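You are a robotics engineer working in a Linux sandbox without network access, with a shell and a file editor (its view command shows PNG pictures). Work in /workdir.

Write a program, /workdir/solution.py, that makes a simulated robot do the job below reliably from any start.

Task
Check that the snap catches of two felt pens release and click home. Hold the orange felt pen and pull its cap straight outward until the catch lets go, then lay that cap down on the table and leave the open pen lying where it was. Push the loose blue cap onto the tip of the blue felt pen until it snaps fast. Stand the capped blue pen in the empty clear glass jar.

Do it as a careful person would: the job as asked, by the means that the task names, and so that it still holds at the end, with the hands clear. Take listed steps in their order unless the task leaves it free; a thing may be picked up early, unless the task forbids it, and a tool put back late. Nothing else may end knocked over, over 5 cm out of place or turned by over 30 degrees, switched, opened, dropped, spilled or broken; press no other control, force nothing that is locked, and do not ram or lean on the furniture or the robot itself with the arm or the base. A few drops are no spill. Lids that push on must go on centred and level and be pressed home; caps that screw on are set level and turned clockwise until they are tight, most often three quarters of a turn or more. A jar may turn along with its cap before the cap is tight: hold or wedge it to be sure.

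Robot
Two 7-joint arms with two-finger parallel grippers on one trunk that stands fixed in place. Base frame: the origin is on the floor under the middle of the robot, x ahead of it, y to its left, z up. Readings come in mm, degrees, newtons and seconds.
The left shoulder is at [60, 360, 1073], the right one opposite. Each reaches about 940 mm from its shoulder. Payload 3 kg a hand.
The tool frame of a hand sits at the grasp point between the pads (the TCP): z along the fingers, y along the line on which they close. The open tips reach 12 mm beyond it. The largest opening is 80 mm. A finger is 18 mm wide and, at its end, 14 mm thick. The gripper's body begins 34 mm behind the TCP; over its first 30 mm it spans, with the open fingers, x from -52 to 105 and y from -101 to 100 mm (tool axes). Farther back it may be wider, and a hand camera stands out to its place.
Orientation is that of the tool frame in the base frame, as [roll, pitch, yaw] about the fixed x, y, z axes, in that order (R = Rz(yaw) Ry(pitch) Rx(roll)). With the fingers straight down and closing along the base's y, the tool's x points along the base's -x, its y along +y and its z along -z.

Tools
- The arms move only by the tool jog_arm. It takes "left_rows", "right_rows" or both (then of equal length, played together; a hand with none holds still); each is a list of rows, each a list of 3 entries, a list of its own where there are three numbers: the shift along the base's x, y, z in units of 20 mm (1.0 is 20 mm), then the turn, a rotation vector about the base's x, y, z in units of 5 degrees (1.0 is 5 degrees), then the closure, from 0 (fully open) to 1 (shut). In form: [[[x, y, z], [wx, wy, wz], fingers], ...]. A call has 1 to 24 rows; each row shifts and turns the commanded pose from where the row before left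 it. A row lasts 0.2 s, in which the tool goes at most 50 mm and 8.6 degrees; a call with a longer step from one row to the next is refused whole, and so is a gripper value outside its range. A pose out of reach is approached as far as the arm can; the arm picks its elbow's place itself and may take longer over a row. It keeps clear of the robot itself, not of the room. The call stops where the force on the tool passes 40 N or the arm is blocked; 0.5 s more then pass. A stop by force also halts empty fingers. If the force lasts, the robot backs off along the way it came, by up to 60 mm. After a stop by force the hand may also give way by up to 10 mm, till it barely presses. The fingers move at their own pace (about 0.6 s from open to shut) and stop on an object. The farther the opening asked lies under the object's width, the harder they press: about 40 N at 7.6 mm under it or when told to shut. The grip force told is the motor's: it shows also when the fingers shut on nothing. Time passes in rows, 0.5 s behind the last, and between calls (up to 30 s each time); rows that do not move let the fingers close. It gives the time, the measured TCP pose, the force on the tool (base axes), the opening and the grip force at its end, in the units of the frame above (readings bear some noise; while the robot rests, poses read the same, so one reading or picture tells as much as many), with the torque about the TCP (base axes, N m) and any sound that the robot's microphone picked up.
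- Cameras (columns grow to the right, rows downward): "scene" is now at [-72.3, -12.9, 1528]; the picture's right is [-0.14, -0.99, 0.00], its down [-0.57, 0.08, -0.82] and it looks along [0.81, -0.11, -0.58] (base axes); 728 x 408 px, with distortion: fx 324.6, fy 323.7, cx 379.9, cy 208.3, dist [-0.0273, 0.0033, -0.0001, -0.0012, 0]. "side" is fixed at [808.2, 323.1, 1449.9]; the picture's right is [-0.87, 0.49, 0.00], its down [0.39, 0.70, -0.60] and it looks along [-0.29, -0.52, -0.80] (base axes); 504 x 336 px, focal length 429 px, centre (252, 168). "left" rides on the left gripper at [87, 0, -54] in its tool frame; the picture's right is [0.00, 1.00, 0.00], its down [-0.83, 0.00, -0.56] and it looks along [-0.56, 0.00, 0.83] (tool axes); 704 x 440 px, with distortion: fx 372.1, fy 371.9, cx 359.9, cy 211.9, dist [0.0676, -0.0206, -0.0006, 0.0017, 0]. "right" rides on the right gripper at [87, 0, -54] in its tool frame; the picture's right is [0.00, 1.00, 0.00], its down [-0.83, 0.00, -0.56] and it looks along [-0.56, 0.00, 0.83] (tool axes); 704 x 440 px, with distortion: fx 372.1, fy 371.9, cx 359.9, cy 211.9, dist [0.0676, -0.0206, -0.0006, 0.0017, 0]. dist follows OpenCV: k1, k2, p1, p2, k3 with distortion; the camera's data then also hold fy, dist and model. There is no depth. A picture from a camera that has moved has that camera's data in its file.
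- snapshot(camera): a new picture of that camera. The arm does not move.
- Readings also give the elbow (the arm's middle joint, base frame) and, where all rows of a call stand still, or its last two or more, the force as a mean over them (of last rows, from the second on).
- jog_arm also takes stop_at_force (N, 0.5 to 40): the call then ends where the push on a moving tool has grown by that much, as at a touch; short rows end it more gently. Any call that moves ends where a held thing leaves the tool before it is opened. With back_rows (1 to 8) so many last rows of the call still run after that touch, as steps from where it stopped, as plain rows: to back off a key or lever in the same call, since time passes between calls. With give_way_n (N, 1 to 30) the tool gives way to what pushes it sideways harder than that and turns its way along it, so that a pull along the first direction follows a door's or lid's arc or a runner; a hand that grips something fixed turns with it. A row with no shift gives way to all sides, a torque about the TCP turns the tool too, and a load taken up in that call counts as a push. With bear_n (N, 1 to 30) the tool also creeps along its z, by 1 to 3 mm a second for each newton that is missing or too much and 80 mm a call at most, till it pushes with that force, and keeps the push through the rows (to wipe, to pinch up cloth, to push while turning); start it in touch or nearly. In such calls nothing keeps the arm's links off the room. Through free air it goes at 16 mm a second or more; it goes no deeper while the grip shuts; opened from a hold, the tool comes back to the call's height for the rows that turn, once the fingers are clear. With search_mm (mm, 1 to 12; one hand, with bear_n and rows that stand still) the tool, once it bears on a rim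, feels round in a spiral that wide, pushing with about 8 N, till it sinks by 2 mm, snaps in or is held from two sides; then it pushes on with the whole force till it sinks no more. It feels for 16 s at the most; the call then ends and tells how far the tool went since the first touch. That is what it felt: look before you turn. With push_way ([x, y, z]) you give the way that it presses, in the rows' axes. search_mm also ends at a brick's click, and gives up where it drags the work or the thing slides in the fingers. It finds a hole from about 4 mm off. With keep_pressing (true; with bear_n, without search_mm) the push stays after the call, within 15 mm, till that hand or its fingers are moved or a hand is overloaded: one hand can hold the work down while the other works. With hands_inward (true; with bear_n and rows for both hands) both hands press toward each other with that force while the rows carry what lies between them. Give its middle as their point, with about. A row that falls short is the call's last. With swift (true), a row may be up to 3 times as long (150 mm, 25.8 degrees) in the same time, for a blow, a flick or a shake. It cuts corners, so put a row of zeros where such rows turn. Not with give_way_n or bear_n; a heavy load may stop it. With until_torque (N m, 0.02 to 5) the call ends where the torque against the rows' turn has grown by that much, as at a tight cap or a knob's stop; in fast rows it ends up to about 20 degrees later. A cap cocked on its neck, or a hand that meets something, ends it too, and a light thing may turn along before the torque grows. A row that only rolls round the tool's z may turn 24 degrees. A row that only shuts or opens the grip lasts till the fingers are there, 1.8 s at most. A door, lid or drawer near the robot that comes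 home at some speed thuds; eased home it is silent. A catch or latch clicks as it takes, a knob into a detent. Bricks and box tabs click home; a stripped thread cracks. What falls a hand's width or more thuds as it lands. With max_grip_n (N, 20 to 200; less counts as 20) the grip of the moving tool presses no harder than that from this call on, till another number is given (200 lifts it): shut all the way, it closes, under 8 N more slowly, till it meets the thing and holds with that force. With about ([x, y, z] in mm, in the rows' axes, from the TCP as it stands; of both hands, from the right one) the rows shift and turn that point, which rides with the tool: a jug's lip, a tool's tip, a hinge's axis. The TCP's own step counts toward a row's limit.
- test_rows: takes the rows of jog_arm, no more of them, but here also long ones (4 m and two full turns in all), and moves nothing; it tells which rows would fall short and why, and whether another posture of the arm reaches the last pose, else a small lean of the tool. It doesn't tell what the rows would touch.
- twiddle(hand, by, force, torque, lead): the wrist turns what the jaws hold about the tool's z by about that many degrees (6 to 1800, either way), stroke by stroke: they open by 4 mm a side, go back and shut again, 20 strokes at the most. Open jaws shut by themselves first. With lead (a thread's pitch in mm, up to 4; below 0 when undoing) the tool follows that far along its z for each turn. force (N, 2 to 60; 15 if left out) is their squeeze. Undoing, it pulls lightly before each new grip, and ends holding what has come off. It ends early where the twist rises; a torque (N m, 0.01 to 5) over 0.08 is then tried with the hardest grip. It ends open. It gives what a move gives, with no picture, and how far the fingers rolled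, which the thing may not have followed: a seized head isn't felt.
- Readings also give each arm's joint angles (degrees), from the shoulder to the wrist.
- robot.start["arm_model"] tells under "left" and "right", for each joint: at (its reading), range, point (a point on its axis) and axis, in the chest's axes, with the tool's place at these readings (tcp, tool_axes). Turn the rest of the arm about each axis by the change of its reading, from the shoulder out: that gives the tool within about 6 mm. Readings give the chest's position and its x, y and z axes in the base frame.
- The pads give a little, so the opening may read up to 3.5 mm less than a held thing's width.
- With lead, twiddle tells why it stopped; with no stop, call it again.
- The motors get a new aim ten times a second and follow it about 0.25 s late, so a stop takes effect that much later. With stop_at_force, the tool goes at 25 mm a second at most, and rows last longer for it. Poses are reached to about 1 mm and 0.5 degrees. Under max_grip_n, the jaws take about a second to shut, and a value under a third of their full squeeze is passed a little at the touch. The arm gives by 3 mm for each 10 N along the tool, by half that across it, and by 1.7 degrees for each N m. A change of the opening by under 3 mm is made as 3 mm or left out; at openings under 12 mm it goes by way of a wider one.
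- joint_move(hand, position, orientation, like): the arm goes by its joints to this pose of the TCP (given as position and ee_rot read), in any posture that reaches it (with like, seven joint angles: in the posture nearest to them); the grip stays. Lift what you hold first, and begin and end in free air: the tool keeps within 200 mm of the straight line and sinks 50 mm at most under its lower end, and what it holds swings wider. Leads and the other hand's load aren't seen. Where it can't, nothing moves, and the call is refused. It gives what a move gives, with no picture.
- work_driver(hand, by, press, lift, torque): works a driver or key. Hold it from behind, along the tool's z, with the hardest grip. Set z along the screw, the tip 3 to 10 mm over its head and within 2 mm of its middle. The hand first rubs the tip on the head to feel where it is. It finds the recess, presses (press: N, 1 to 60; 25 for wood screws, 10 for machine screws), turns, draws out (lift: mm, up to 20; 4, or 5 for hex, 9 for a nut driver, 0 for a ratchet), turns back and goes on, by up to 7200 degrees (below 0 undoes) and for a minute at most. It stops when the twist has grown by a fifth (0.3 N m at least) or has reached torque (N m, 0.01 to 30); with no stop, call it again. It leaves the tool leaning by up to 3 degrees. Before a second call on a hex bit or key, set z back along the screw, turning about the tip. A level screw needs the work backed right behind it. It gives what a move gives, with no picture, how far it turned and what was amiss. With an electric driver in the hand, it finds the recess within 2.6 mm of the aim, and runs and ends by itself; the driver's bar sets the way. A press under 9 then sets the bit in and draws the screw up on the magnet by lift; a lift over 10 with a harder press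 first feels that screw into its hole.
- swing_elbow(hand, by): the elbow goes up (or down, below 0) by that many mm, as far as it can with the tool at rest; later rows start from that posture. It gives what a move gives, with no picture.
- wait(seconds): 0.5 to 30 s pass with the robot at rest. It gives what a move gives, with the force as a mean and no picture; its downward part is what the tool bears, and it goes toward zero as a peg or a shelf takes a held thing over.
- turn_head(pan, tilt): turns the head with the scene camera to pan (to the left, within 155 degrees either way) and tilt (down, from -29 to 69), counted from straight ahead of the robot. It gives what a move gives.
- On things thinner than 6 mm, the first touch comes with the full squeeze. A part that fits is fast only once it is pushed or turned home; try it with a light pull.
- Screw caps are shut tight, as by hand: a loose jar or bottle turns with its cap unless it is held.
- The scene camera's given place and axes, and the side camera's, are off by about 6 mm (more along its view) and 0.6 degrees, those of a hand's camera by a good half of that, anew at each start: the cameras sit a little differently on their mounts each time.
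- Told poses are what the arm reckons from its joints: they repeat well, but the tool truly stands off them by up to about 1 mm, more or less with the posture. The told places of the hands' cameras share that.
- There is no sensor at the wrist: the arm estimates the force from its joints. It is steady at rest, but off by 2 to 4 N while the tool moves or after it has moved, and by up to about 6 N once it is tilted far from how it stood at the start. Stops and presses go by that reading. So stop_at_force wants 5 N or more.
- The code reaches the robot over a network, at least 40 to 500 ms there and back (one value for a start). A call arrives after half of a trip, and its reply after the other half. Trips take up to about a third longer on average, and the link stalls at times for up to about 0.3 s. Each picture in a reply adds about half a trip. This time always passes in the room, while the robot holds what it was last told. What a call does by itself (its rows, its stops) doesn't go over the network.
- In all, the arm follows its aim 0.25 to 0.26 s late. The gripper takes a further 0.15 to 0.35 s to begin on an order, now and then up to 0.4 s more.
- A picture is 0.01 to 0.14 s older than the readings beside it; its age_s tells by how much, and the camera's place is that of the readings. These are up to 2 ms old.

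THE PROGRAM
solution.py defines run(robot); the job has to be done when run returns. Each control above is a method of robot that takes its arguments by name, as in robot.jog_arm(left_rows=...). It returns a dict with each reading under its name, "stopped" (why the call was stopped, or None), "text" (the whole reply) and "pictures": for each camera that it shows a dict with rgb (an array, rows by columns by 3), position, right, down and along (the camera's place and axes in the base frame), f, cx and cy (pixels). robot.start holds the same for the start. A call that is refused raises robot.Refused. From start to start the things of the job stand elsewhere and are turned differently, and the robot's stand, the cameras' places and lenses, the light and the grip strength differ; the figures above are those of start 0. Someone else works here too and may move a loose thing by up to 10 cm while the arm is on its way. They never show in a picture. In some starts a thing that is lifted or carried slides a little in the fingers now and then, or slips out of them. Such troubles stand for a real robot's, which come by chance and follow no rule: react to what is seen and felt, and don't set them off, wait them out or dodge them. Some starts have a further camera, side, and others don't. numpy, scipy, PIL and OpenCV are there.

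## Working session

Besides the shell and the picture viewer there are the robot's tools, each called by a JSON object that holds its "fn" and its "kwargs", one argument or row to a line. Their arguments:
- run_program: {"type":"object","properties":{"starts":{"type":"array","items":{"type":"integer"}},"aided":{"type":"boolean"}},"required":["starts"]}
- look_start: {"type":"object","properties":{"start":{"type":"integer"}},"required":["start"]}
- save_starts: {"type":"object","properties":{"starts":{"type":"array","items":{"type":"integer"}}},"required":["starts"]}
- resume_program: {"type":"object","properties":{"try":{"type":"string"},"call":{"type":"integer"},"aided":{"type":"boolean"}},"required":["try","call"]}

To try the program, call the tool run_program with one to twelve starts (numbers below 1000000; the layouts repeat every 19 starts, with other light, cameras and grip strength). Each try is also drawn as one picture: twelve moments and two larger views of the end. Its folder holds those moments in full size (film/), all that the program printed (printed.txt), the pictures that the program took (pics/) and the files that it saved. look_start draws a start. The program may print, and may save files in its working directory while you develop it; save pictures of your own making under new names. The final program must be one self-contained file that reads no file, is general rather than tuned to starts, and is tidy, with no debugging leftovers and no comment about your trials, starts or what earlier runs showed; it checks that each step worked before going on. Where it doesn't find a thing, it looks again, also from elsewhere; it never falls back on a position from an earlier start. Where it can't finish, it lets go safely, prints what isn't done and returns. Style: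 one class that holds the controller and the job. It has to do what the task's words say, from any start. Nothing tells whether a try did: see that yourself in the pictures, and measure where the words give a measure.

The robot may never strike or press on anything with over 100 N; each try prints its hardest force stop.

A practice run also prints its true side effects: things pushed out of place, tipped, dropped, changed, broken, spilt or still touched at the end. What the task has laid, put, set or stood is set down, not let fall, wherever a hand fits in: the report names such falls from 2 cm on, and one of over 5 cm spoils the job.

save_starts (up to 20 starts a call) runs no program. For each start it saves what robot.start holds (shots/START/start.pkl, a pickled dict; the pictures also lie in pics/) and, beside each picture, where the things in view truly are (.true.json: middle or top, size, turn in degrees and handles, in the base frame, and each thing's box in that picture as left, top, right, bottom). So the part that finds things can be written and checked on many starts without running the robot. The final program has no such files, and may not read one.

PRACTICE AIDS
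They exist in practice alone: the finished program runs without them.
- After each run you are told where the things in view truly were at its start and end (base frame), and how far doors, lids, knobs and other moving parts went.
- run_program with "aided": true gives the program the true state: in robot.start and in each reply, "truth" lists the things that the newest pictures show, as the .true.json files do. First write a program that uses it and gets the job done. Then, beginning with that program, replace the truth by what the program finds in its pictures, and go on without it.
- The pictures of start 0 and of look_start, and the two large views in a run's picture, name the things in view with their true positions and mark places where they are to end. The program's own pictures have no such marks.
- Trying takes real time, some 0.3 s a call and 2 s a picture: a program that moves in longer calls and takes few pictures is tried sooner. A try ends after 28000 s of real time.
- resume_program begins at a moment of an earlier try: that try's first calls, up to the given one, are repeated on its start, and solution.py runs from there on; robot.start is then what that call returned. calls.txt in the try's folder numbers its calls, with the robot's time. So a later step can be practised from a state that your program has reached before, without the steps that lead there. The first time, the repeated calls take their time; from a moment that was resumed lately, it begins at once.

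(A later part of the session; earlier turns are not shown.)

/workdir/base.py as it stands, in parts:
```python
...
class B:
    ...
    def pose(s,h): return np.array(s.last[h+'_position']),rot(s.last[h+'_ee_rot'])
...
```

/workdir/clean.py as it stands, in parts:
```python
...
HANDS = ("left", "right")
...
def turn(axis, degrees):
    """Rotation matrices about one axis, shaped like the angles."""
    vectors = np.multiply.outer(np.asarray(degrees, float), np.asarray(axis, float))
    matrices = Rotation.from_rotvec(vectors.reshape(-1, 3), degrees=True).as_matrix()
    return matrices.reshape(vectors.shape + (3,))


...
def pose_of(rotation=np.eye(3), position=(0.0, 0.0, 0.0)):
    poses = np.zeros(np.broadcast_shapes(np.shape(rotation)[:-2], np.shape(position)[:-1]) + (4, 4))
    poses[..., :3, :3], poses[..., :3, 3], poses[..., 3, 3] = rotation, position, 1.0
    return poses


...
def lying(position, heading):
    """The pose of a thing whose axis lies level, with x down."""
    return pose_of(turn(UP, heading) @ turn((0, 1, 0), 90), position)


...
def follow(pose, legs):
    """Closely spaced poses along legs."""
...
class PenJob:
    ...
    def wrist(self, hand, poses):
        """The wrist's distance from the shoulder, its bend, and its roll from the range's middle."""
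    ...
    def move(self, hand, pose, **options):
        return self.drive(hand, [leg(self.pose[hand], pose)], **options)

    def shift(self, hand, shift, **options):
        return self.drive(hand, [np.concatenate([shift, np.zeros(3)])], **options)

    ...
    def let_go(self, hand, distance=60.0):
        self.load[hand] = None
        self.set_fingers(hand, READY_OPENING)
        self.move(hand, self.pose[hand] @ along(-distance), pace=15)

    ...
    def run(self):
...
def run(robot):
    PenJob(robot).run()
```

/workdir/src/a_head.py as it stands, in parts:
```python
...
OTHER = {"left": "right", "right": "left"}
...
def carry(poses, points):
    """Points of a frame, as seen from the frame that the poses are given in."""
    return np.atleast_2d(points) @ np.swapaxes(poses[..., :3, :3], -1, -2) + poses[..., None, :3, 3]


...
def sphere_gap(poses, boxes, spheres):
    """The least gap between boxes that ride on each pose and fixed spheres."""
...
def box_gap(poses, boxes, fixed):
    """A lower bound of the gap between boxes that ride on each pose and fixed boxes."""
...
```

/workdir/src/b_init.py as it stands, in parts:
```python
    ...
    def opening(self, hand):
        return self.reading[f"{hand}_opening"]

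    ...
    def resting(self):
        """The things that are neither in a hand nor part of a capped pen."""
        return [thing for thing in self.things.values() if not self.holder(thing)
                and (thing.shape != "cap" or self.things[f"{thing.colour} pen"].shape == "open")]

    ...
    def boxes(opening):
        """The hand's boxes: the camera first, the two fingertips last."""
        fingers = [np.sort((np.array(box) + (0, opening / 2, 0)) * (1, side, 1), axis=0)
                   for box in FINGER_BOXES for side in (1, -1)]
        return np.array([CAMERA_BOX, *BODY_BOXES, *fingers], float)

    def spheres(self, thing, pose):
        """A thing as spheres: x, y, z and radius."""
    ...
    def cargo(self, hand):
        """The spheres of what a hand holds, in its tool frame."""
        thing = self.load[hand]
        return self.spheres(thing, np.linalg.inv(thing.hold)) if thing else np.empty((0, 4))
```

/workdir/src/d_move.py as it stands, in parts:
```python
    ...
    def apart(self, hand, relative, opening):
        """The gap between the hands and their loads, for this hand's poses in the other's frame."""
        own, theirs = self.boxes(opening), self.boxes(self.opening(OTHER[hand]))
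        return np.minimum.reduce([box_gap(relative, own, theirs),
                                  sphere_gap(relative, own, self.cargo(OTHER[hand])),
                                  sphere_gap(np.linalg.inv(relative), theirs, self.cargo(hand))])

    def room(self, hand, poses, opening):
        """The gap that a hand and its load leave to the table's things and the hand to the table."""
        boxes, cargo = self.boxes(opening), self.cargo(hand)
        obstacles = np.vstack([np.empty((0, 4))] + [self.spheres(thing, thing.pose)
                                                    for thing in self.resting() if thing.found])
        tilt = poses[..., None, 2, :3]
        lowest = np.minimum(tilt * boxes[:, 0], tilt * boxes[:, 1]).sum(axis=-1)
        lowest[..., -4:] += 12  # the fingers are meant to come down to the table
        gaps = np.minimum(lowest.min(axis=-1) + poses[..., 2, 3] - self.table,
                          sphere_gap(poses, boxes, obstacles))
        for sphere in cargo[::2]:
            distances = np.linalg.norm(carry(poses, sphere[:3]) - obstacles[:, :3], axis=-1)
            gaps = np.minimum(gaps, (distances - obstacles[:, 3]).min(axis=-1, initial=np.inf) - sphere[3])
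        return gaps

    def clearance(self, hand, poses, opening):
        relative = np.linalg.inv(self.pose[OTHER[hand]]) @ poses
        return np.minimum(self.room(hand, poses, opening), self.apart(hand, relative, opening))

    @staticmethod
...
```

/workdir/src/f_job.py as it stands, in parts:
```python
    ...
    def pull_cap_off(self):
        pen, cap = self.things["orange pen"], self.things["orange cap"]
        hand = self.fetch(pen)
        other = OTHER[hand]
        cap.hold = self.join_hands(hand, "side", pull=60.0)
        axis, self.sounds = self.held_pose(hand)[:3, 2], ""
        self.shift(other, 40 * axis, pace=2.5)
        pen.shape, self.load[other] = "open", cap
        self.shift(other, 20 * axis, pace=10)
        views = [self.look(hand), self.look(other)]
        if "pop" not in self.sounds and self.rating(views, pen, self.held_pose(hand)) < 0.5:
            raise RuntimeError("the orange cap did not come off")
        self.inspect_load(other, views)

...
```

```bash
            aligned = pose_of(swing(mouth[:3, 2], target[:3, 2]) @ mouth[:3, :3], target[:3, 3])
            self.move(other, aligned @ along(gap) @ cap.hold, pace=8)
        axis, self.sounds = target[:3, 2], ""
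        self.move(other, aligned @ along(5.0) @ cap.hold, pace=2.5, stop_at_force=TOUCH + 2)
        if not self.press_home(other, axis):
            self.shift(other, (TIP_END + 30) * axis, pace=4)
            raise RuntimeError("the blue cap did not snap on")
        pen.shape, self.load[other] = "capped", None
        goals = self.jar_poses() if self.things["jar"].found else None
        if self.errand_costs(other, cap.hold[None], goals) < 25:
            pen.hold, self.load[other] = cap.hold, pen
            self.let_go(hand)
        else:
            self.let_go(other)

    def press_home(self, hand, axis):
        """Pushes the cap on in short steps till it snaps, then takes the push off again."""
        def push():
            return np.subtract(self.reading[f"{hand}_contact_force"],
                               self.reading[f"{OTHER[hand]}_contact_force"]) @ axis / 2

        def depth():
            return (self.held_pose(hand) - self.held_pose(OTHER[hand]))[:3, 3] @ axis

        start = push() if depth() < 7 else 0.0
        while "snap" not in self.sounds and -15 < depth() < 12 and push() - start < PRESS_LIMIT:
            self.shift(hand, -(4.0 if push() - start < 15 else 2.5) * axis, pace=1.5)
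        for _ in range(4):
            if push() - start > 3:
                self.shift(hand, 0.6 * (push() - start) * axis, pace=3)
        return "snap" in self.sounds

    def in_jar(self, thing):
        return thing.name == "blue pen" and thing.placed

    def stand_in_jar(self):
        pen, jar = self.things["blue pen"], self.things["jar"]
        self.fetch(pen)
        for _ in range(2):
            if not self.can_place(pen, self.jar_poses()):
                other, holds = OTHER[self.holder(pen)], self.holds("end", [0])[0]
                reaches = self.errand_costs(other, holds, self.jar_poses()).min() < 25
                self.hand_over(pen, "end" if reaches else "barrel", self.jar_poses())
        hand = self.holder(pen)
        self.inspect_load(hand, [self.look(hand), self.look(OTHER[hand])])
        heights = (JAR_HEIGHT + 25, JAR_HEIGHT / 2, 0.0)
        pose = np.linalg.inv(jar.pose) @ self.approach(hand, self.jar_poses(), heights)
        self.confirm(hand, jar)
        self.inspect_load(hand, [self.look(hand)])
        pose = jar.pose @ pose
        self.move(hand, pose @ along(JAR_HEIGHT + 15) @ pen.hold, pace=15)
        self.move(hand, pose @ along(JAR_HEIGHT - 15) @ pen.hold, pace=5, stop_at_force=TOUCH)
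        self.lower(hand, pose)
        pen.placed = True

    def undone(self):
        orange, blue = self.things["orange pen"], self.things["blue pen"]
        steps = {"pulling the orange cap off": orange.shape == "open",
                 "laying the orange cap down": self.things["orange cap"].placed,
                 "laying the orange pen back": orange.placed,
                 "snapping the blue cap on": blue.shape == "capped",
                 "standing the blue pen in the jar": blue.placed}
        return [step for step, done in steps.items() if not done]

    def free_hands(self):
        for hand in HANDS:
            if not self.load[hand] and self.opening(hand) < READY_OPENING + 5:
                self.let_go(hand, 45.0)

    def work(self):
        if self.middle is None:
            self.find_table()
        self.survey()
        if self.things["orange pen"].shape == "capped":
            self.pull_cap_off()
        self.lay_orange_parts()
        if self.things["blue pen"].shape == "open":
            self.push_cap_on()
        if not self.things["blue pen"].placed:
            self.stand_in_jar()
        self.survey()

    def run(self):
        for attempt in range(SETBACKS):
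            try:
                if attempt:
                    self.free_hands()
                self.work()
                break
            except RuntimeError as setback:
                print(f"Setback: {setback}.")
        print("Not done: " + "; ".join(self.undone()) + "." if self.undone() else "The job is done.")


def run(robot):
    PenJob(robot).run()
E
cat > src/z_dev.py <<'E'


# ---- development diagnostics
import time as _time, pickle as _pickle, traceback as _tb
_T0=_time.process_time()
def _say(self,*a): print(f"[{self.reading['clock']:6.1f} #{getattr(self,'ncall',0)} cpu{_time.process_time()-_T0:5.0f}]",*a)
def _wrap(name,after=None,before=None):
    f=getattr(PenJob,name)
    def g(self,*a,**k):
        if before: before(self,*a,**k)
        r=f(self,*a,**k)
        if after: after(self,r,*a,**k)
        return r
    setattr(PenJob,name,g)
def _nm(a): return [x.name if hasattr(x,'name') else x for x in a if isinstance(x,(str,SimpleNamespace)) and not hasattr(x,'rays')]
for _n in ('find_table','survey','pick','put_down','hand_over','pull_cap_off','push_cap_on','stand_in_jar','meet','free_hands','lower'):
    _wrap(_n,before=lambda self,*a,_n=_n,**k:_say(self,'>>',_n,*_nm(a)))
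def _truth(self,thing,pose):
    T=getattr(self,'truth',None)
    c=carry(pose,{'jar':JAR_HEIGHT/2,'cap':19.5}.get(thing.shape,-31.7)*UP)[0]
    s=f"at {c.round(1)} ax {pose[:3,2].round(2)}"
    if T:
        L=[t for t in T if ('felt' in t['name'] or 'jar' in t['name']) and 'centre' in t]
        if thing.shape=='jar':
            L=[t for t in T if 'top' in t]
            if L: s+=f" err {(pose[:3,3]-np.array(L[0]['top'])+[0,0,4]).round(1)}"
        elif L:
            t=min(L,key=lambda t:np.linalg.norm(np.array(t['centre'])-c)); s+=f" err {(c-t['centre']).round(1)} ({t['name']} tilt {t.get('tilt')} own {np.degrees(np.arccos(pose[2,2])):.1f})"
    return s
def _look(self,hand):
    o=self.robot.snapshot(camera=hand); self.truth=o.get('truth'); self.ncall=getattr(self,'ncall',0)+1
    v=self.view_of(hand,o['pictures'][hand])
    _pickle.dump(dict(hand=hand,pic={k:x for k,x in o['pictures'][hand].items() if k!='rgb'},reading={k:x for k,x in self.reading.items() if k not in('pictures','truth')},
      state={k:getattr(self,k) for k in('pose','mount','load','table','middle','home','things')},truth=self.truth),open(f'look{self.ncall:03d}.pkl','wb'))
    return v
PenJob.look=_look
def _cmd(self,r,control,**k):
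    self.ncall=getattr(self,'ncall',0)+1
    if r.get('stopped') or r.get('heard'): _say(self,'   stopped',r.get('stopped'),'heard',r.get('heard'))
    if 'left_position' not in r and 'every row' not in r['text']: _say(self,'   test',list(k),r['text'][:260].replace('\n',' '))
_wrap('command',_cmd)
_wrap('confirm',lambda self,r,h,t:_say(self,'   confirm',t.name,_truth(self,t,t.pose),'table',round(self.table,1)))
_wrap('detect',lambda self,r,v,t,*a:_say(self,'   detect',t.name,round(r[0],2),_truth(self,t,r[1]) if r[1] is not None else ''))
def _il(self,r,h,v):
    t=self.load[h]; d=np.linalg.inv(self._h0)@t.hold; g=leg(np.linalg.inv(self._h0),np.linalg.inv(t.hold))
    _say(self,'   inspect',h,t.name,len(v),'change',g.round(1),_truth(self,t,self.held_pose(h)))
_wrap('inspect_load',_il,lambda self,h,v:setattr(self,'_h0',self.load[h].hold))
def _tr(self,r,h,paths,costs,purpose):
    w=self.wrist(h,self.pose[h]); z=self.pose[h][:3,2]
    _say(self,'   travel',h,purpose,f'cost {costs[r]:.1f} (min {costs.min():.1f})',self.pose[h][:3,3].round(),'z',z.round(2),'x',self.pose[h][:3,0].round(2),f'd {w[0]:.0f} bend {w[1]:.0f} q7 {w[2]-45:.0f}','q',np.round(self.reading[h+'_joint angles']).astype(int))
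_wrap('travel',_tr)
_wrap('seize',lambda self,r,h,t,p:_say(self,'   seized',h,self.opening(h),self.reading[h+'_gripper_force'],'off',leg(p,self.pose[h]).round(1)))
def _sh(self,r,h,s,**k):
    if k.get('pace',40)<=3: _say(self,'   shift',round(np.linalg.norm(s),1),self.reading['left_contact_force'],self.reading['right_contact_force'])
_wrap('shift',_sh)
_wrap('let_go',before=lambda self,h,*a:_say(self,'   let go',h,self.pose[h][:3,3].round(1),self.reading[h+'_contact_force'],self.held_pose(h)[:3,3].round(1) if self.load[h] else ''))
np.set_printoptions(suppress=True,linewidth=200)
E
cat > build.sh <<'E'
#!/bin/bash
cd /workdir
cat src/a_head.py src/b_init.py src/c_see.py src/d_move.py src/e_hands.py src/f_job.py > clean.py
if [ "$1" = dev ]; then cat clean.py src/z_dev.py > solution.py; else cp clean.py solution.py; fi
python3 -c "import solution" && wc -l solution.py
E
chmod +x build.sh; ./build.sh dev
```

```text
1219 solution.py
```

```bash
cd /workdir; cat > mock.py <<'E'
import sys,pickle,json,glob,time,numpy as np
from types import SimpleNamespace as NS
exec(open('clean.py').read())
np.set_printoptions(suppress=True,linewidth=200)
def truth(s):
    T={}
    for f in glob.glob(f'shots/{s}/pics/*.true.json'):
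        for t in json.load(open(f))['things']:
            if t['name']=='felt pen': T['orange pen' if t['centre'][1]>0 else 'blue pen']=np.array(t['centre'])
            if 'top' in t: T['jar']=np.array(t['top'])-[0,0,4]
    T['blue cap']=T['blue pen']+[-16,70,-7]
    return T
class R:
    class Refused(Exception): pass
    def __init__(s,d):
        s.start=d; s.pose={h:pose_of(Rotation.from_euler('xyz',d[h+'_ee_rot'],degrees=True).as_matrix(),d[h+'_position']) for h in HANDS}
        s.op={h:80. for h in HANDS}; s.t=0; s.calls=0
    def rd(s,stopped=None):
        o={'stopped':stopped,'clock':s.t,'text':''}
        for h in HANDS:
            o[h+'_position']=s.pose[h][:3,3].copy();o[h+'_ee_rot']=Rotation.from_matrix(s.pose[h][:3,:3]).as_euler('xyz',degrees=True);o[h+'_opening']=s.op[h];o[h+'_contact_force']=[0,0,0]
        return o
    def jog_arm(s,**k):
        s.calls+=1
        for h in HANDS:
            for sh,w,c in k.get(h+'_rows',[]):
                assert np.linalg.norm(sh)*20<=50 and np.linalg.norm(w)*5<=8.6
                s.pose[h]=pose_of(turn(np.array(w)*5,1)@s.pose[h][:3,:3],s.pose[h][:3,3]+np.array(sh)*20); s.op[h]=max(13,80*(1-c)); s.t+=.2
        s.t+=.8
        return s.rd('touch' if k.get('stop_at_force') and np.linalg.norm(sh)*20<1.3 else None)
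    def test_rows(s,**k):
        h=list(k)[0][:-5]; P=follow(s.pose[h],[np.r_[np.array(a)*20,np.array(b)*5] for a,b,c in k[h+'_rows']])
        d,b,r=s.job.wrist(h,P)
        return {'text':'every row is in reach' if d.max()<719 and np.abs(r).max()<163 else 'short'}
class M(PenJob):
    def look(s,h): return None
    def find_table(s):
        s.table=720.; s.middle=(s.T['orange pen']+s.T['blue pen'])/2-[0,0,7]
    def search(s,t):
        if t.pose is None: t.pose=s.P[t.name]
        t.found=True; return True
    def confirm(s,h,t): pass
    def inspect_load(s,h,v): pass
    def rating(s,*a): return 1
    def free_spots(s,*a): s.views=[]; return super().free_spots(*a)
    def press_home(s,h,a): s.shift(h,-5*a); return True
    def lower(s,h,pose):
        t=s.load[h]; s.move(h,pose@t.hold); t.pose,t.found=pose,True; s.let_go(h)
    def hand_over(s,t,k,g=None):
        s.log.append('HANDOVER'); return super().hand_over(t,k,g)
    def travel(s,h,paths,costs,purpose):
        r=super().travel(h,paths,costs,purpose)
        if 'free' not in purpose:
            w=s.wrist(h,s.pose[h]); s.log.append(f'{h[0]}:{costs[r]:.0f}')
            if V: print('  ',h,purpose,f'cost {costs[r]:.1f} (min {costs.min():.1f})',s.pose[h][:3,3].round(),'z',s.pose[h][:3,2].round(2),'x',s.pose[h][:3,0].round(2),f'd {w[0]:.0f} bend {w[1]:.0f} q7 {w[2]-45:.0f}')
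        return r
V=False
def setup(s,rng=None):
    d=pickle.load(open(f'shots/{s}/start.pkl','rb')); r=R(d); j=M(r); r.job=j; j.T=T=truth(s); j.log=[]
    j.P={n:lying(T[n]-[31.7,0,0],180) if 'pen' in n else pose_of(position=T[n]) for n in T}
    return j
if __name__=='__main__':
    V='v' in sys.argv
    for s in [int(a) for a in sys.argv[1:] if a.isdigit()]:
        j=setup(s); t=time.time(); j.run(); print(s,' '.join(j.log),f'sim {j.robot.t:.0f}s calls {j.robot.calls} cpu {time.time()-t:.0f}s',flush=True)
E
python3 mock.py 9 v
```

```text
   left to the orange pen cost 1.6 (min 1.6) [674. 146. 834.] z [-0. -0. -1.] x [-1. -0.  0.] d 563 bend 73 q7 19
   left to the orange pen cost 1.6 (min 1.6) [674. 146. 779.] z [-0.  0. -1.] x [-1.  0.  0.] d 569 bend 68 q7 19
   left to meet the other cost 3.8 (min 3.8) [694.   7. 846.] z [ 0.15 -0.78 -0.6 ] x [-0.97 -0.22  0.05] d 564 bend 51 q7 0
   right to the orange pen cost 2.4 (min 2.4) [644. -60. 883.] z [-0.21  0.76 -0.61] x [-0.97 -0.22  0.05] d 558 bend 80 q7 -13
   right to set the orange cap down cost 12.1 (min 12.1) [642.  83. 779.] z [-0.  0. -1.] x [-0.87 -0.5   0.  ] d 649 bend 69 q7 7
   left to set the orange pen down cost 2.7 (min 2.7) [674. 154. 779.] z [-0. -0. -1.] x [-1. -0.  0.] d 567 bend 68 q7 19
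   right to the blue pen cost 2.1 (min 2.1) [ 688. -150.  834.] z [-0.  0. -1.] x [-1. -0.  0.] d 575 bend 73 q7 18
   right to the blue pen cost 2.1 (min 2.1) [ 688. -150.  779.] z [-0. -0. -1.] x [-1.  0.  0.] d 581 bend 68 q7 18
   left to the blue cap cost 2.6 (min 2.6) [632. -80. 848.] z [ 0.17  0.   -0.98] x [-0.98  0.   -0.17] d 607 bend 65 q7 42
   left to the blue cap cost 2.5 (min 2.5) [642. -80. 794.] z [ 0.17 -0.   -0.98] x [-0.98 -0.   -0.17] d 620 bend 61 q7 42
Setback: the right hand found no way to meet the other.
Setback: the right hand found no way to meet the other.
Setback: the right hand found no way to meet the other.
Setback: the right hand found no way to meet the other.
Setback: the right hand found no way to meet the other.
Setback: the right hand found no way to meet the other.
Setback: the right hand found no way to meet the other.
Setback: the right hand found no way to meet the other.
Setback: the right hand found no way to meet the other.
Setback: the right hand found no way to meet the other.
Setback: the right hand found no way to meet the other.
Setback: the right hand found no way to meet the other.
Setback: the right hand found no way to meet the other.
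Setback: the right hand found no way to meet the other.
Not done: snapping the blue cap on; standing the blue pen in the jar.
9 l:2 l:2 l:4 r:2 r:12 l:3 r:2 r:2 l:3 l:2 sim 148s calls 83 cpu 5s
```

```bash
cd /workdir; cat > d1.py <<'E'
from mock import *
j=setup(9)
om=M.meet
def meet(s,hand,paths,costs,also=None):
    t=s.load[hand];o=OTHER[hand]
    if s.load[o]:
        rel=np.linalg.inv(t.hold)@np.concatenate([paths,also],1)
        print(s.apart(o,rel,13).round(0)[::2]); print(t.hold.round(1))
        print(box_gap(rel,s.boxes(13),s.boxes(13)).round(0)[::4])
        raise SystemExit
    return om(s,hand,paths,costs,also)
M.meet=meet
j.run()
E
python3 d1.py
```

```text
[[44. 20.  6.  2.  7.  7.]
 [40. 20.  6.  2.  9.  9.]
 [39. 20.  6.  2. 11. 33.]
 [35. 20.  6.  2.  4. 19.]
 [34. 20.  6.  2.  4. 10.]
 [40. 20.  6.  2.  5. 19.]
 [34. 20.  6.  2.  4. 28.]
 [34. 20.  6.  2.  9. 36.]
 [38. 20.  6.  2. 15. 42.]
 [44. 20.  6.  2. 17. 46.]
 [38. 20.  6.  2. 15. 42.]
 [34. 20.  6.  2.  9. 36.]
 [34. 20.  6.  2.  4. 28.]
 [40. 20.  6.  2.  5. 19.]
 [34. 20.  6.  2.  4. 10.]
 [35. 20.  6.  2.  4. 19.]
 [39. 20.  6.  2. 11. 33.]
 [40. 20.  6.  2.  9.  9.]]
[[ -0.   -0.    1.   -6.8]
 [  0.   -1.    0.    0. ]
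 [  1.    0.    0.  -54. ]
 [  0.    0.    0.    1. ]]
[[49. 40. 25.  7.  7.  7.]
 [39. 26. 23.  7. 24. 44.]
 [34. 20. 20.  5.  8. 10.]
 [34. 24. 21. 12. 17. 30.]
 [38. 37. 35. 25. 37. 67.]
 [38. 37. 35. 25. 37. 67.]
 [34. 24. 21. 12. 17. 30.]
 [34. 20. 20.  5.  8. 10.]
 [39. 26. 23.  7. 24. 44.]]
```

```bash
cd /workdir; python3 - <<'E'
s=open('src/d_move.py').read()
s=s.replace('''        own, theirs = self.boxes(opening), self.boxes(self.opening(OTHER[hand]))
        return np.minimum.reduce([box_gap(relative, own, theirs),
                                  sphere_gap(relative, own, self.cargo(OTHER[hand])),
                                  sphere_gap(np.linalg.inv(relative), theirs, self.cargo(hand))])
''','''        other = OTHER[hand]
        own, theirs = self.boxes(opening), self.boxes(self.opening(other))
        parts = slice(-4 if self.load[hand] and self.load[other] else None)  # loads may be joined
        return np.minimum.reduce([box_gap(relative, own, theirs),
                                  sphere_gap(relative, own[parts], self.cargo(other)),
                                  sphere_gap(np.linalg.inv(relative), theirs[parts], self.cargo(hand))])
''')
s=s.replace('''    def room(self, hand, poses, opening):''','''    def room(self, hand, poses, opening, extra=np.empty((0, 4))):''')
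s=s.replace('''        obstacles = np.vstack([np.empty((0, 4))] + [self.spheres(thing, thing.pose)
                                                    for thing in self.resting() if thing.found])''','''        obstacles = np.vstack([extra] + [self.spheres(thing, thing.pose)
                                         for thing in self.resting() if thing.found])''')
s=s.replace('''        relative = np.linalg.inv(self.pose[OTHER[hand]]) @ poses
        return np.minimum(self.room(hand, poses, opening), self.apart(hand, relative, opening))
''','''        other, cargo = self.pose[OTHER[hand]], self.cargo(OTHER[hand])
        cargo[:, :3] = carry(other, cargo[:, :3])
        return np.minimum(self.room(hand, poses, opening, cargo),
                          self.apart(hand, np.linalg.inv(other) @ poses, opening))
''')
open('src/d_move.py','w').write(s)
E
./build.sh dev; python3 mock.py 9 v | tail -8; python3 mock.py $(seq 0 18) | uniq
```

```text
1223 solution.py
   right to the blue pen cost 2.1 (min 2.1) [ 688. -150.  779.] z [-0. -0. -1.] x [-1.  0.  0.] d 581 bend 68 q7 18
   left to the blue cap cost 2.6 (min 2.6) [632. -80. 848.] z [ 0.17  0.   -0.98] x [-0.98  0.   -0.17] d 607 bend 65 q7 42
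   left to the blue cap cost 2.5 (min 2.5) [642. -80. 794.] z [ 0.17 -0.   -0.98] x [-0.98 -0.   -0.17] d 620 bend 61 q7 42
   right to meet the other cost 2.7 (min 2.7) [671. -59. 800.] z [ 0.03  0.84 -0.54] x [-0.28  0.52  0.8 ] d 557 bend 62 q7 55
   left to the blue pen cost 0.9 (min 0.9) [631.  21. 910.] z [ 0.17 -0.64 -0.75] x [ 0.68  0.63 -0.38] d 495 bend 52 q7 -127
   left to set the blue pen down cost 0.6 (min 0.6) [788.  45. 959.] z [ 0.16 -0.06 -0.98] x [-0.93  0.34 -0.17] d 674 bend 72 q7 4
The job is done.
9 l:2 l:2 l:4 r:2 r:12 l:3 r:2 r:2 l:3 l:2 r:3 l:1 l:1 sim 110s calls 61 cpu 2s
The job is done.
0 l:2 l:2 l:4 r:2 r:12 l:3 r:5 r:5 l:3 l:3 r:4 l:2 l:1 sim 109s calls 61 cpu 2s
The job is done.
1 l:7 l:7 l:10 r:7 r:12 l:3 r:2 r:2 l:3 l:3 r:3 l:1 l:0 sim 128s calls 63 cpu 2s
Setback: the right hand found no way to a free place.
Setback: the left hand found no way to a free place.
Not done: laying the orange cap down; laying the orange pen back; snapping the blue cap on; standing the blue pen in the jar.
2 r:2 r:2 r:4 l:2 sim 42s calls 19 cpu 8s
Setback: the left hand found no way to meet the other.
Not done: snapping the blue cap on; standing the blue pen in the jar.
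3 l:2 l:2 l:4 r:2 r:12 l:1 r:2 r:2 HANDOVER r:11 l:8 r:3 r:2 sim 161s calls 91 cpu 7s
The job is done.
4 l:2 l:2 l:4 r:2 r:12 l:1 r:2 r:2 l:8 l:7 r:3 l:1 l:8 sim 120s calls 62 cpu 2s
The job is done.
5 l:2 l:2 l:4 r:2 r:13 l:1 r:2 r:2 l:3 l:3 r:3 l:1 l:1 sim 108s calls 61 cpu 2s
The job is done.
6 l:2 l:2 l:4 r:2 r:13 l:1 r:2 r:2 l:3 l:3 r:3 l:1 l:1 sim 108s calls 61 cpu 2s
The job is done.
7 l:2 l:2 l:4 r:2 r:13 l:1 r:6 r:6 l:4 l:3 r:4 l:2 l:1 sim 115s calls 62 cpu 2s
The job is done.
8 l:4 l:4 l:11 r:5 r:12 l:2 r:2 r:2 l:2 l:2 r:3 l:1 l:0 sim 117s calls 62 cpu 2s
The job is done.
9 l:2 l:2 l:4 r:2 r:12 l:3 r:2 r:2 l:3 l:2 r:3 l:1 l:1 sim 110s calls 61 cpu 2s
Setback: the left hand found no way to the orange pen.
Not done: pulling the orange cap off; laying the orange cap down; laying the orange pen back; snapping the blue cap on; standing the blue pen in the jar.
10  sim 53s calls 42 cpu 1s
Setback: the right hand found no way to set the orange cap down.
Not done: laying the orange cap down; laying the orange pen back; snapping the blue cap on; standing the blue pen in the jar.
11 l:3 l:3 l:4 r:2 sim 127s calls 58 cpu 2s
The job is done.
12 l:2 l:2 l:4 r:2 r:12 l:2 r:2 r:2 l:3 l:3 r:3 l:1 l:1 sim 109s calls 61 cpu 2s
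The job is done.
13 l:5 l:5 l:11 r:8 r:14 l:3 r:2 r:2 l:2 l:2 r:3 l:1 l:0 sim 126s calls 63 cpu 2s
The job is done.
14 l:2 l:2 l:4 r:2 r:13 l:1 r:2 r:2 l:7 l:6 r:3 l:2 l:3 sim 119s calls 62 cpu 2s
The job is done.
15 l:2 l:2 l:4 r:2 r:14 l:1 r:2 r:2 HANDOVER r:12 l:8 r:3 r:3 l:5 r:4 r:0 sim 129s calls 69 cpu 3s
The job is done.
16 l:2 l:2 l:4 r:2 r:18 l:1 r:2 r:2 l:6 l:5 r:3 l:1 l:0 sim 124s calls 63 cpu 2s
The job is done.
17 l:2 l:2 l:4 r:3 r:12 l:3 r:2 r:2 l:5 l:5 r:3 l:1 l:2 sim 111s calls 61 cpu 2s
The job is done.
18 l:2 l:2 l:4 r:3 r:12 l:3 r:2 r:2 l:2 l:2 r:3 l:1 l:0 sim 110s calls 61 cpu 2s
```

{"fn": "run_program", "kwargs": {
  "starts": [9],
  "aided": true
}}

```text
start 9: the program ran to its end; ended at 178 s after 198 calls; force stops 0; side effects: felt pen was pushed out of place; felt pen is still touched; felt pen/cap is still touched; picture: runs/007_start9/film.png
truly, at the start (base frame, mm): felt pen middle [666.0, 146.0, 727.0], turned -90.0 degrees; felt pen middle [666.0, -150.0, 727.0], turned -90.0 degrees; water jar top [788.0, 45.0, 724.0], turned 91.0 degrees; felt pen lid middle [615.0, 144.0, 728.0], turned -90.0 degrees; felt pen lid middle [650.0, -80.0, 739.0], turned -90.0 degrees; water jar middle [788.0, 45.0, 762.0], turned 91.0 degrees
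truly, at the end (base frame, mm): felt pen middle [556.0, 126.0, 1106.0], turned -67.0 degrees; felt pen middle [666.0, -150.0, 727.0], turned -90.0 degrees; water jar top [788.0, 45.0, 724.0], turned 91.0 degrees; felt pen lid middle [649.0, 90.0, 774.0], turned -60.0 degrees; water jar middle [788.0, 45.0, 762.0], turned 91.0 degrees; felt pen lid middle [650.0, -80.0, 739.0], turned -90.0 degrees; blank plywood gift tag middle [880.0, 168.0, 721.0], turned -90.0 degrees; craft stick frame middle [920.0, 0.0, 722.0], turned -90.0 degrees; ink pad middle [972.0, 168.0, 726.0], turned -90.0 degrees; wooden disc middle [896.0, -152.0, 722.0], turned -90.0 degrees; scratch art board middle [892.0, 340.0, 721.0], turned -90.0 degrees; glue gun middle [1025.0, -7.0, 796.0], turned -90.0 degrees; wooden stylus middle [952.0, 340.0, 724.0], turned -90.0 degrees; clay slug middle [1020.0, 248.0, 735.0], turned -90.0 degrees; rubber stamp middle [1040.0, 196.0, 752.0], turned -90.0 degrees; clay slug middle [1020.0, 300.0, 735.0], turned -90.0 degrees
truly, parts that move: spin art machine on-off key slides from 0 (shut) to 4 (open) mm: -0 at the start, -0 to -0 on the way, -0 at the end; glue gun on-off key slides from 0 (shut) to 4 (open) mm: -0 at the start, -0 to -0 on the way, -0 at the end
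min 0.0) [645. 374. 807.] z [ 0.   -0.01 -1.  ] x [-1. -0.  0.] d 501 bend 70 q7 -1 q [-69  81  78 113 -86  75  42]
[ 171.8 #188 cpu   19]    travel right to set the orange cap down cost 2.1 (min 2.1) [638.  84. 777.] z [ 0.  0. -1.] x [-0.87 -0.5  -0.  ] d 647 bend 68 q7 8 q [ 24  57  18  78 -20  48  18]
Setback: the orange cap can't be made out in the right hand.
[ 171.8 #189 cpu   19] >> free_hands
[ 171.8 #189 cpu   19] >> survey
[ 171.8 #190 cpu   19]    test ['left_rows'] left hand would fall short: row 2, 3 (row 2: the arm would meet the other arm; short by 14.0 mm and 0.0 degrees; no clear posture reaches the last pose from here; it does with the tool turned by [-30.0, 0.0, 0.0] degrees about the base axes)
[ 171.8 #191 cpu   19]    test ['left_rows'] left hand would fall short: row 3 (row 3: the arm would meet the other arm; short by 44.0 mm and 0.0 degrees; no clear posture reaches the last pose from here; it does with the tool turned by [-30.0, 0.0, 0.0] degrees about the base axes)
[ 171.8 #192 cpu   19]    test ['left_rows'] left hand would fall short: row 3 (row 3: the arm would meet the other arm; short by 39.0 mm and 0.0 degrees; no clear posture reaches the last pose from here; it does with the tool turned by [-30.0, 0.0, 0.0] degrees about the base axes)
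[ 171.8 #193 cpu   19]    test ['left_rows'] left hand would fall short: row 3 (row 3: the arm would meet the other arm; short by 9.0 mm and 0.0 degrees; no clear posture reaches the last pose from here; it does with the tool turned by [-13.0, 7.0, 0.0] degrees about the base axes)
[ 171.8 #194 cpu   19]    test ['left_rows'] left hand would fall short: row 3 (row 3: the arm would meet the other arm; short by 6.0 mm and 0.0 degrees; no clear posture reaches the last pose from here; it does with the tool turned by [-13.0, 7.0, 0.0] degrees about the base axes)
[ 171.8 #195 cpu   19]    test ['left_rows'] left hand would fall short: row 3 (row 3: the arm would meet the other arm; short by 6.0 mm and 0.0 degrees; no clear posture reaches the last pose from here; it does with the tool turned by [-13.0, 7.0, 0.0] degrees about the base axes)
[ 177.6 #197 cpu   19]    travel left to a free place cost 5.2 (min 4.8) [ 567.  125. 1106.] z [ 0.  0. -1.] x [-1. -0. -0.] d 528 bend 103 q7 25 q [-50  59 104 108 -57  92  63]
Setback: the right hand found no way to a free place.
Not done: laying the orange cap down; laying the orange pen back; snapping the blue cap on; standing the blue pen in the jar.
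```

```bash
cd /workdir; cut -c1-250 runs/007_start9/printed.txt | head -90
```

```text
[   0.0 #0 cpu    0] >> find_table
[   0.0 #4 cpu    2]    detect orange pen 0.97 at [665.2 144.5 721.2] ax [-1.   -0.05  0.  ] err [-0.8 -1.5 -5.8] (felt pen tilt 89 own 90.0)
[   0.0 #4 cpu    2] >> survey
[   6.0 #6 cpu    2]    travel left to a free place cost 0.0 (min 0.0) [559. 124. 961.] z [ 0.  0. -1.] x [-1. -0. -0.] d 473 bend 87 q7 26 q [ 15   9  10 125  -2  46  27]
[   8.0 #9 cpu    3]    travel right to a free place cost 0.0 (min 0.0) [ 541. -120.  987.] z [ 0. -0. -1.] x [-1. -0. -0.] d 465 bend 91 q7 27 q [ 14   4  13 127  -1  49  28]
[   8.0 #10 cpu    3]    detect orange pen 1.0 at [670.5 149.3 724.2] ax [-1.   -0.04 -0.  ] err [ 4.5  3.3 -2.8] (felt pen tilt 89 own 90.0)
[   8.0 #10 cpu    3]    detect blue pen 0.98 at [ 670.7 -152.   723.4] ax [-1.  0. -0.] err [ 4.7 -2.  -3.6] (felt pen tilt 90 own 90.0)
[   8.0 #10 cpu    4]    detect blue cap 1.0 at [655.6 -80.3 733.9] ax [0. 0. 1.] err [ 5.6 -0.3 -5.1] (felt pen lid tilt 0 own 0.0)
[   8.0 #10 cpu    4]    detect jar 1.0 at [784.6  44.6 759.7] ax [-0.  0.  1.] err [-3.4 -0.4 -2.8]
[   8.0 #10 cpu    4] >> pull_cap_off
[   8.0 #10 cpu    4] >> pick left orange pen
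[  14.3 #13 cpu    4]    travel left to the orange pen cost 1.6 (min 1.6) [678. 148. 833.] z [-0. -0. -1.] x [-1.   -0.03  0.  ] d 566 bend 73 q7 21 q [ 13  37   6 103  -6  41  24]
[  14.3 #14 cpu    4]    confirm orange pen at [665.8 149.3 724.4] ax [-1.   -0.04 -0.  ] err [-0.2  3.3 -2.6] (felt pen tilt 89 own 90.0) table 716.7
[  16.0 #16 cpu    5]    travel left to the orange pen cost 1.6 (min 1.6) [674. 148. 778.] z [ 0.  0. -1.] x [-1.   -0.04 -0.  ] d 568 bend 68 q7 21 q [ 14  42   5 103  -6  35  25]
[  16.0 #17 cpu    5]    confirm orange pen at [666.6 148.6 724.7] ax [-1.   -0.04  0.  ] err [ 0.6  2.6 -2.3] (felt pen tilt 89 own 90.0) table 717.0
[  21.3 #20 cpu    5]    seized left 12.5 41.3 off [-0.1  0.1 -0.2  0.1  0.   0.5]
[  22.8 #22 cpu    5]    inspect left orange pen 1 change [ 1.4 -0.1 -2.5  0.   1.   0. ] at [665.4 149.2 771.6] ax [-1.   -0.05  0.02] err [-0.6  1.2 -1.4] (felt pen tilt 89 own 89.0)
[  22.8 #22 cpu    5] >> meet left
[  25.9 #24 cpu    5]    travel right to a free place cost 0.0 (min 0.0) [ 646. -316.  898.] z [-0.  0. -1.] x [-1. -0.  0.] d 501 bend 79 q7 4 q [  1  20   4 119  -2  41   5]
[  29.2 #26 cpu    5]    travel left to meet the other cost 4.1 (min 4.1) [695. -17. 840.] z [ 0.08 -0.83 -0.56] x [-0.99 -0.12  0.03] d 584 bend 54 q7 -7 q [-16  61  51  97  34  20 -16]
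[  33.4 #29 cpu    6]    travel right to the orange pen cost 2.4 (min 2.4) [631. -74. 882.] z [-0.11  0.75 -0.66] x [-0.99 -0.11  0.04] d 522 bend 73 q7 -9 q [-12  35  32 111  48  43 -28]
[  33.4 #31 cpu    6]    inspect left orange pen 2 change [ 0.   0.2  0.  -0.   0.  -0. ] at [685.1 -21.6 837.9] ax [-0.99 -0.1   0.04] err [-2.9 -0.6 -5.1] (felt pen tilt 88 own 87.9)
[  39.4 #34 cpu    6]    seized right 15.3 40.8 off [ 0.   0.2  0.2  0.1 -0.3  0.1]
[  39.4 #35 cpu    6]    stopped None heard pop
[  43.3 #35 cpu    6]    shift 40.0 [-2.0, 0.2, -1.0] [0.1, -0.5, 0.1]
Setback: the orange cap can't be made out in the right hand.
[  44.4 #38 cpu    6] >> free_hands
[  44.4 #38 cpu    6] >> survey
[  50.0 #40 cpu    6]    travel left to a free place cost 0.0 (min 0.0) [567. 137. 969.] z [-0. -0. -1.] x [-1.  0.  0.] d 477 bend 88 q7 24 q [-21  12  46 124 -11  48  31]
[  52.6 #43 cpu    6]    travel right to a free place cost 0.0 (min 0.0) [ 551. -143.  972.] z [ 0. -0. -1.] x [-1.  0. -0.] d 461 bend 89 q7 24 q [  8   6  16 128  -2  47  26]
[  52.6 #44 cpu    7]    detect blue pen 0.91 at [ 661.9 -151.5  721.5] ax [-1.   -0.01  0.  ] err [-4.1 -1.5 -5.5] (felt pen tilt 90 own 90.0)
[  52.6 #44 cpu    7]    detect blue cap 1.0 at [653.9 -80.  736.7] ax [-0. -0.  1.] err [ 3.9  0.  -2.3] (felt pen lid tilt 0 own 0.0)
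[  52.6 #44 cpu    7]    detect jar 0.97 at [783.1  44.7 760. ] ax [0. 0. 1.] err [-4.9 -0.3 -2.5]
[  52.6 #44 cpu    8] >> put_down right
[  56.9 #46 cpu    8]    travel left to a free place cost 0.0 (min 0.0) [645. 374. 807.] z [-0.  0. -1.] x [-1. -0.  0.] d 501 bend 70 q7 -1 q [-29  35  27 118 -28  34  18]
[  59.4 #48 cpu    8]    travel right to set the orange cap down cost 2.1 (min 2.1) [639.  84. 777.] z [ 0.  0. -1.] x [-0.87 -0.5  -0.  ] d 647 bend 68 q7 7 q [ 25  56  16  78 -18  48  17]
Setback: the orange cap can't be made out in the right hand.
[  59.4 #49 cpu    8] >> free_hands
[  59.4 #49 cpu    8] >> survey
[  64.2 #51 cpu    8]    travel left to a free place cost 4.7 (min 3.2) [568. 214. 963.] z [-0. -0. -1.] x [-0.87  0.5   0.  ] d 452 bend 88 q7 -14 q [-63  72  96 124 -71  84  30]
[  67.6 #54 cpu    8]    travel right to a free place cost 2.8 (min 0.0) [ 559. -190.  986.] z [-0.  0. -1.] x [-1.  0.  0.] d 456 bend 91 q7 19 q [  4   3  14 129   0  49  19]
[  67.6 #55 cpu    8]    detect blue pen 0.98 at [ 669.3 -150.4  725.2] ax [-1.  0. -0.] err [ 3.3 -0.4 -1.8] (felt pen tilt 90 own 90.0)
[  67.6 #55 cpu    9]    detect blue cap 1.0 at [653.7 -79.2 736.7] ax [-0.  0.  1.] err [ 3.7  0.8 -2.3] (felt pen lid tilt 0 own 0.0)
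[  67.6 #55 cpu    9]    detect jar 0.9 at [790.   44.2 762.9] ax [-0. -0.  1.] err [ 2.  -0.8  0.4]
[  67.6 #55 cpu    9] >> put_down right
[  71.0 #57 cpu    9]    travel left to a free place cost 0.0 (min 0.0) [645. 374. 807.] z [ 0.  0. -1.] x [-1. -0. -0.] d 500 bend 69 q7 -1 q [-68  78  76 113 -84  73  42]
[  73.8 #59 cpu    9]    travel right to set the orange cap down cost 2.1 (min 2.1) [638.  84. 777.] z [ 0. -0. -1.] x [-0.87 -0.5  -0.  ] d 647 bend 68 q7 8 q [ 26  56  16  78 -18  48  17]
Setback: the orange cap can't be made out in the right hand.
[  73.8 #60 cpu    9] >> free_hands
[  73.8 #60 cpu    9] >> survey
[  73.8 #61 cpu    9]    test ['left_rows'] left hand would fall short: row 3 (row 3: the arm would meet the other arm; short by 69.0 mm and 0.0 degrees; no clear posture reaches the last pose from here)
[  73.8 #62 cpu    9]    test ['left_rows'] left hand would fall short: row 2, 3 (row 2: the arm would meet the other arm; short by 29.0 mm and 0.0 degrees; no clear posture reaches the last pose from here; it does with the tool turned by [-30.0, 0.0
[  73.8 #63 cpu    9]    test ['left_rows'] left hand would fall short: row 3 (row 3: the arm would meet the other arm; short by 50.0 mm and 0.0 degrees; no clear posture reaches the last pose from here; it does with the tool turned by [-30.0, 0.0, 0
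[  73.8 #64 cpu    9]    test ['left_rows'] left hand would fall short: row 3 (row 3: the arm would meet the other arm; short by 45.0 mm and 0.0 degrees; no clear posture reaches the last pose from here; it does with the tool turned by [-30.0, 0.0, 0
[  73.8 #65 cpu    9]    test ['left_rows'] left hand would fall short: row 2 (row 2: the arm would meet the other arm; short by 32.0 mm and 3.0 degrees; no clear posture reaches the last pose from here; it does with the tool turned by [-7.0, -13.0, 
[  73.8 #66 cpu    9]    test ['left_rows'] left hand would fall short: row 3 (row 3: the arm would meet the other arm; short by 21.0 mm and 0.0 degrees; no clear posture reaches the last pose from here; it does with the tool turned by [-7.0, -13.0, 
[  73.8 #67 cpu    9]    test ['left_rows'] left hand would fall short: row 3 (row 3: the arm would meet the other arm; short by 16.0 mm and 0.0 degrees; no clear posture reaches the last pose from here; it does with the tool turned by [-7.0, -13.0, 
[  79.8 #69 cpu    9]    travel left to a free place cost 5.2 (min 4.7) [ 565.  119. 1107.] z [-0.  0. -1.] x [-1.  0.  0.] d 530 bend 103 q7 25 q [-50  56 103 108 -54  91  62]
Setback: the right hand found no way to a free place.
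[  79.8 #70 cpu   10] >> free_hands
[  79.8 #70 cpu   10] >> survey
[  79.8 #71 cpu   10]    test ['left_rows'] left hand would fall short: row 2 (row 2: the arm would meet the other arm; short by 49.0 mm and 0.0 degrees; no clear posture reaches the last pose from here)
[  79.8 #72 cpu   10]    test ['left_rows'] left hand would fall short: row 3 (row 3: the arm would meet the other arm; short by 49.0 mm and 0.0 degrees; no clear posture reaches the last pose from here)
[  79.8 #73 cpu   10]    test ['left_rows'] left hand would fall short: row 3 (row 3: the arm would meet the other arm; short by 50.0 mm and 0.0 degrees; no clear posture reaches the last pose from here)
[  79.8 #74 cpu   10]    test ['left_rows'] left hand would fall short: row 2 (row 2: the arm would meet the other arm; short by 4.0 mm and 0.0 degrees; no clear posture reaches the last pose from here; it does with the tool turned by [-13.0, 7.0, 0.
[  79.8 #75 cpu   10]    test ['left_rows'] left hand would fall short: row 3 (row 3: the arm would meet the other arm; short by 4.0 mm and 0.0 degrees; no clear posture reaches the last pose from here; it does with the tool turned by [-13.0, 7.0, 0.
[  85.4 #77 cpu   10]    travel left to a free place cost 4.0 (min 3.8) [552. 201. 984.] z [ 0.  0. -1.] x [-0.87  0.5  -0.  ] d 444 bend 91 q7 -12 q [-63  71  99 125 -70  86  33]
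[  88.3 #80 cpu   10]    travel right to a free place cost 0.0 (min 0.0) [ 566. -121.  984.] z [-0.01  0.   -1.  ] x [-1.   -0.    0.01] d 488 bend 90 q7 25 q [  8   8  17 122  -3  50  27]
[  88.3 #81 cpu   10]    detect blue pen 1.0 at [ 669.2 -151.5  725.4] ax [-1.  0. -0.] err [ 3.2 -1.5 -1.6] (felt pen tilt 90 own 90.0)
[  88.3 #81 cpu   11]    detect blue cap 1.0 at [653.8 -80.2 736.3] ax [-0.  0.  1.] err [ 3.8 -0.2 -2.7] (felt pen lid tilt 0 own 0.0)
[  88.3 #81 cpu   11]    detect jar 0.97 at [788.8  43.6 763.8] ax [-0. -0.  1.] err [ 0.8 -1.4  1.3]
[  88.3 #81 cpu   11] >> put_down right
[  91.9 #83 cpu   11]    travel left to a free place cost 0.0 (min 0.0) [645. 374. 808.] z [ 0.01  0.   -1.  ] x [-1.   -0.   -0.01] d 499 bend 69 q7 -1 q [-68  79  77 113 -85  74  43]
[  94.7 #85 cpu   11]    travel right to set the orange cap down cost 2.1 (min 2.1) [639.  84. 777.] z [ 0. -0. -1.] x [-0.86 -0.5  -0.  ] d 648 bend 69 q7 7 q [ 25  56  17  78 -19  48  17]
Setback: the orange cap can't be made out in the right hand.
[  94.7 #86 cpu   11] >> free_hands
[  94.7 #86 cpu   11] >> survey
[  94.7 #87 cpu   11]    test ['left_rows'] left hand would fall short: row 3 (row 3: the arm would meet the other arm; short by 45.0 mm and 0.0 degrees; no clear posture reaches the last pose from here)
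[  94.7 #88 cpu   11]    test ['left_rows'] left hand would fall short: row 3 (row 3: the arm would meet the other arm; short by 45.0 mm and 0.0 degrees; no clear posture reaches the last pose from here)
[  99.6 #90 cpu   11]    travel left to a free place cost 4.0 (min 3.8) [558. 198. 990.] z [-0.  0. -1.] x [-0.86  0.5   0.  ] d 453 bend 92 q7 -12 q [-62  70  99 123 -68  86  32]
Setback: the right hand found no way to a free place.
[  99.6 #91 cpu   12] >> free_hands
[  99.6 #91 cpu   12] >> survey
[ 101.5 #93 cpu   12]    travel left to a free place cost 4.5 (min 4.5) [565. 196. 984.] z [ 0. -0. -1.] x [-0.87  0.5  -0.  ] d 457 bend 90 q7 -12 q [-61  70  98 122 -69  86  32]
Setback: the right hand found no way to a free place.
[ 101.5 #94 cpu   12] >> free_hands
[ 101.5 #94 cpu   12] >> survey
[ 101.5 #95 cpu   12]    test ['left_rows'] left hand would fall short: row 3 (row 3: the arm would meet the other arm; short by 71.0 mm and 0.0 degrees; no clear posture reaches the last pose from here)
[ 101.5 #96 cpu   12]    test ['left_rows'] left hand would fall short: row 3 (row 3: the arm would meet the other arm; short by 55.0 mm and 0.0 degrees; no clear posture reaches the last pose from here)
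[ 101.5 #97 cpu   12]    test ['left_rows'] left hand would fall short: row 3 (row 3: the arm would meet the other arm; short by 53.0 mm and 0.0 degrees; no clear posture reaches the last pose from here)
```

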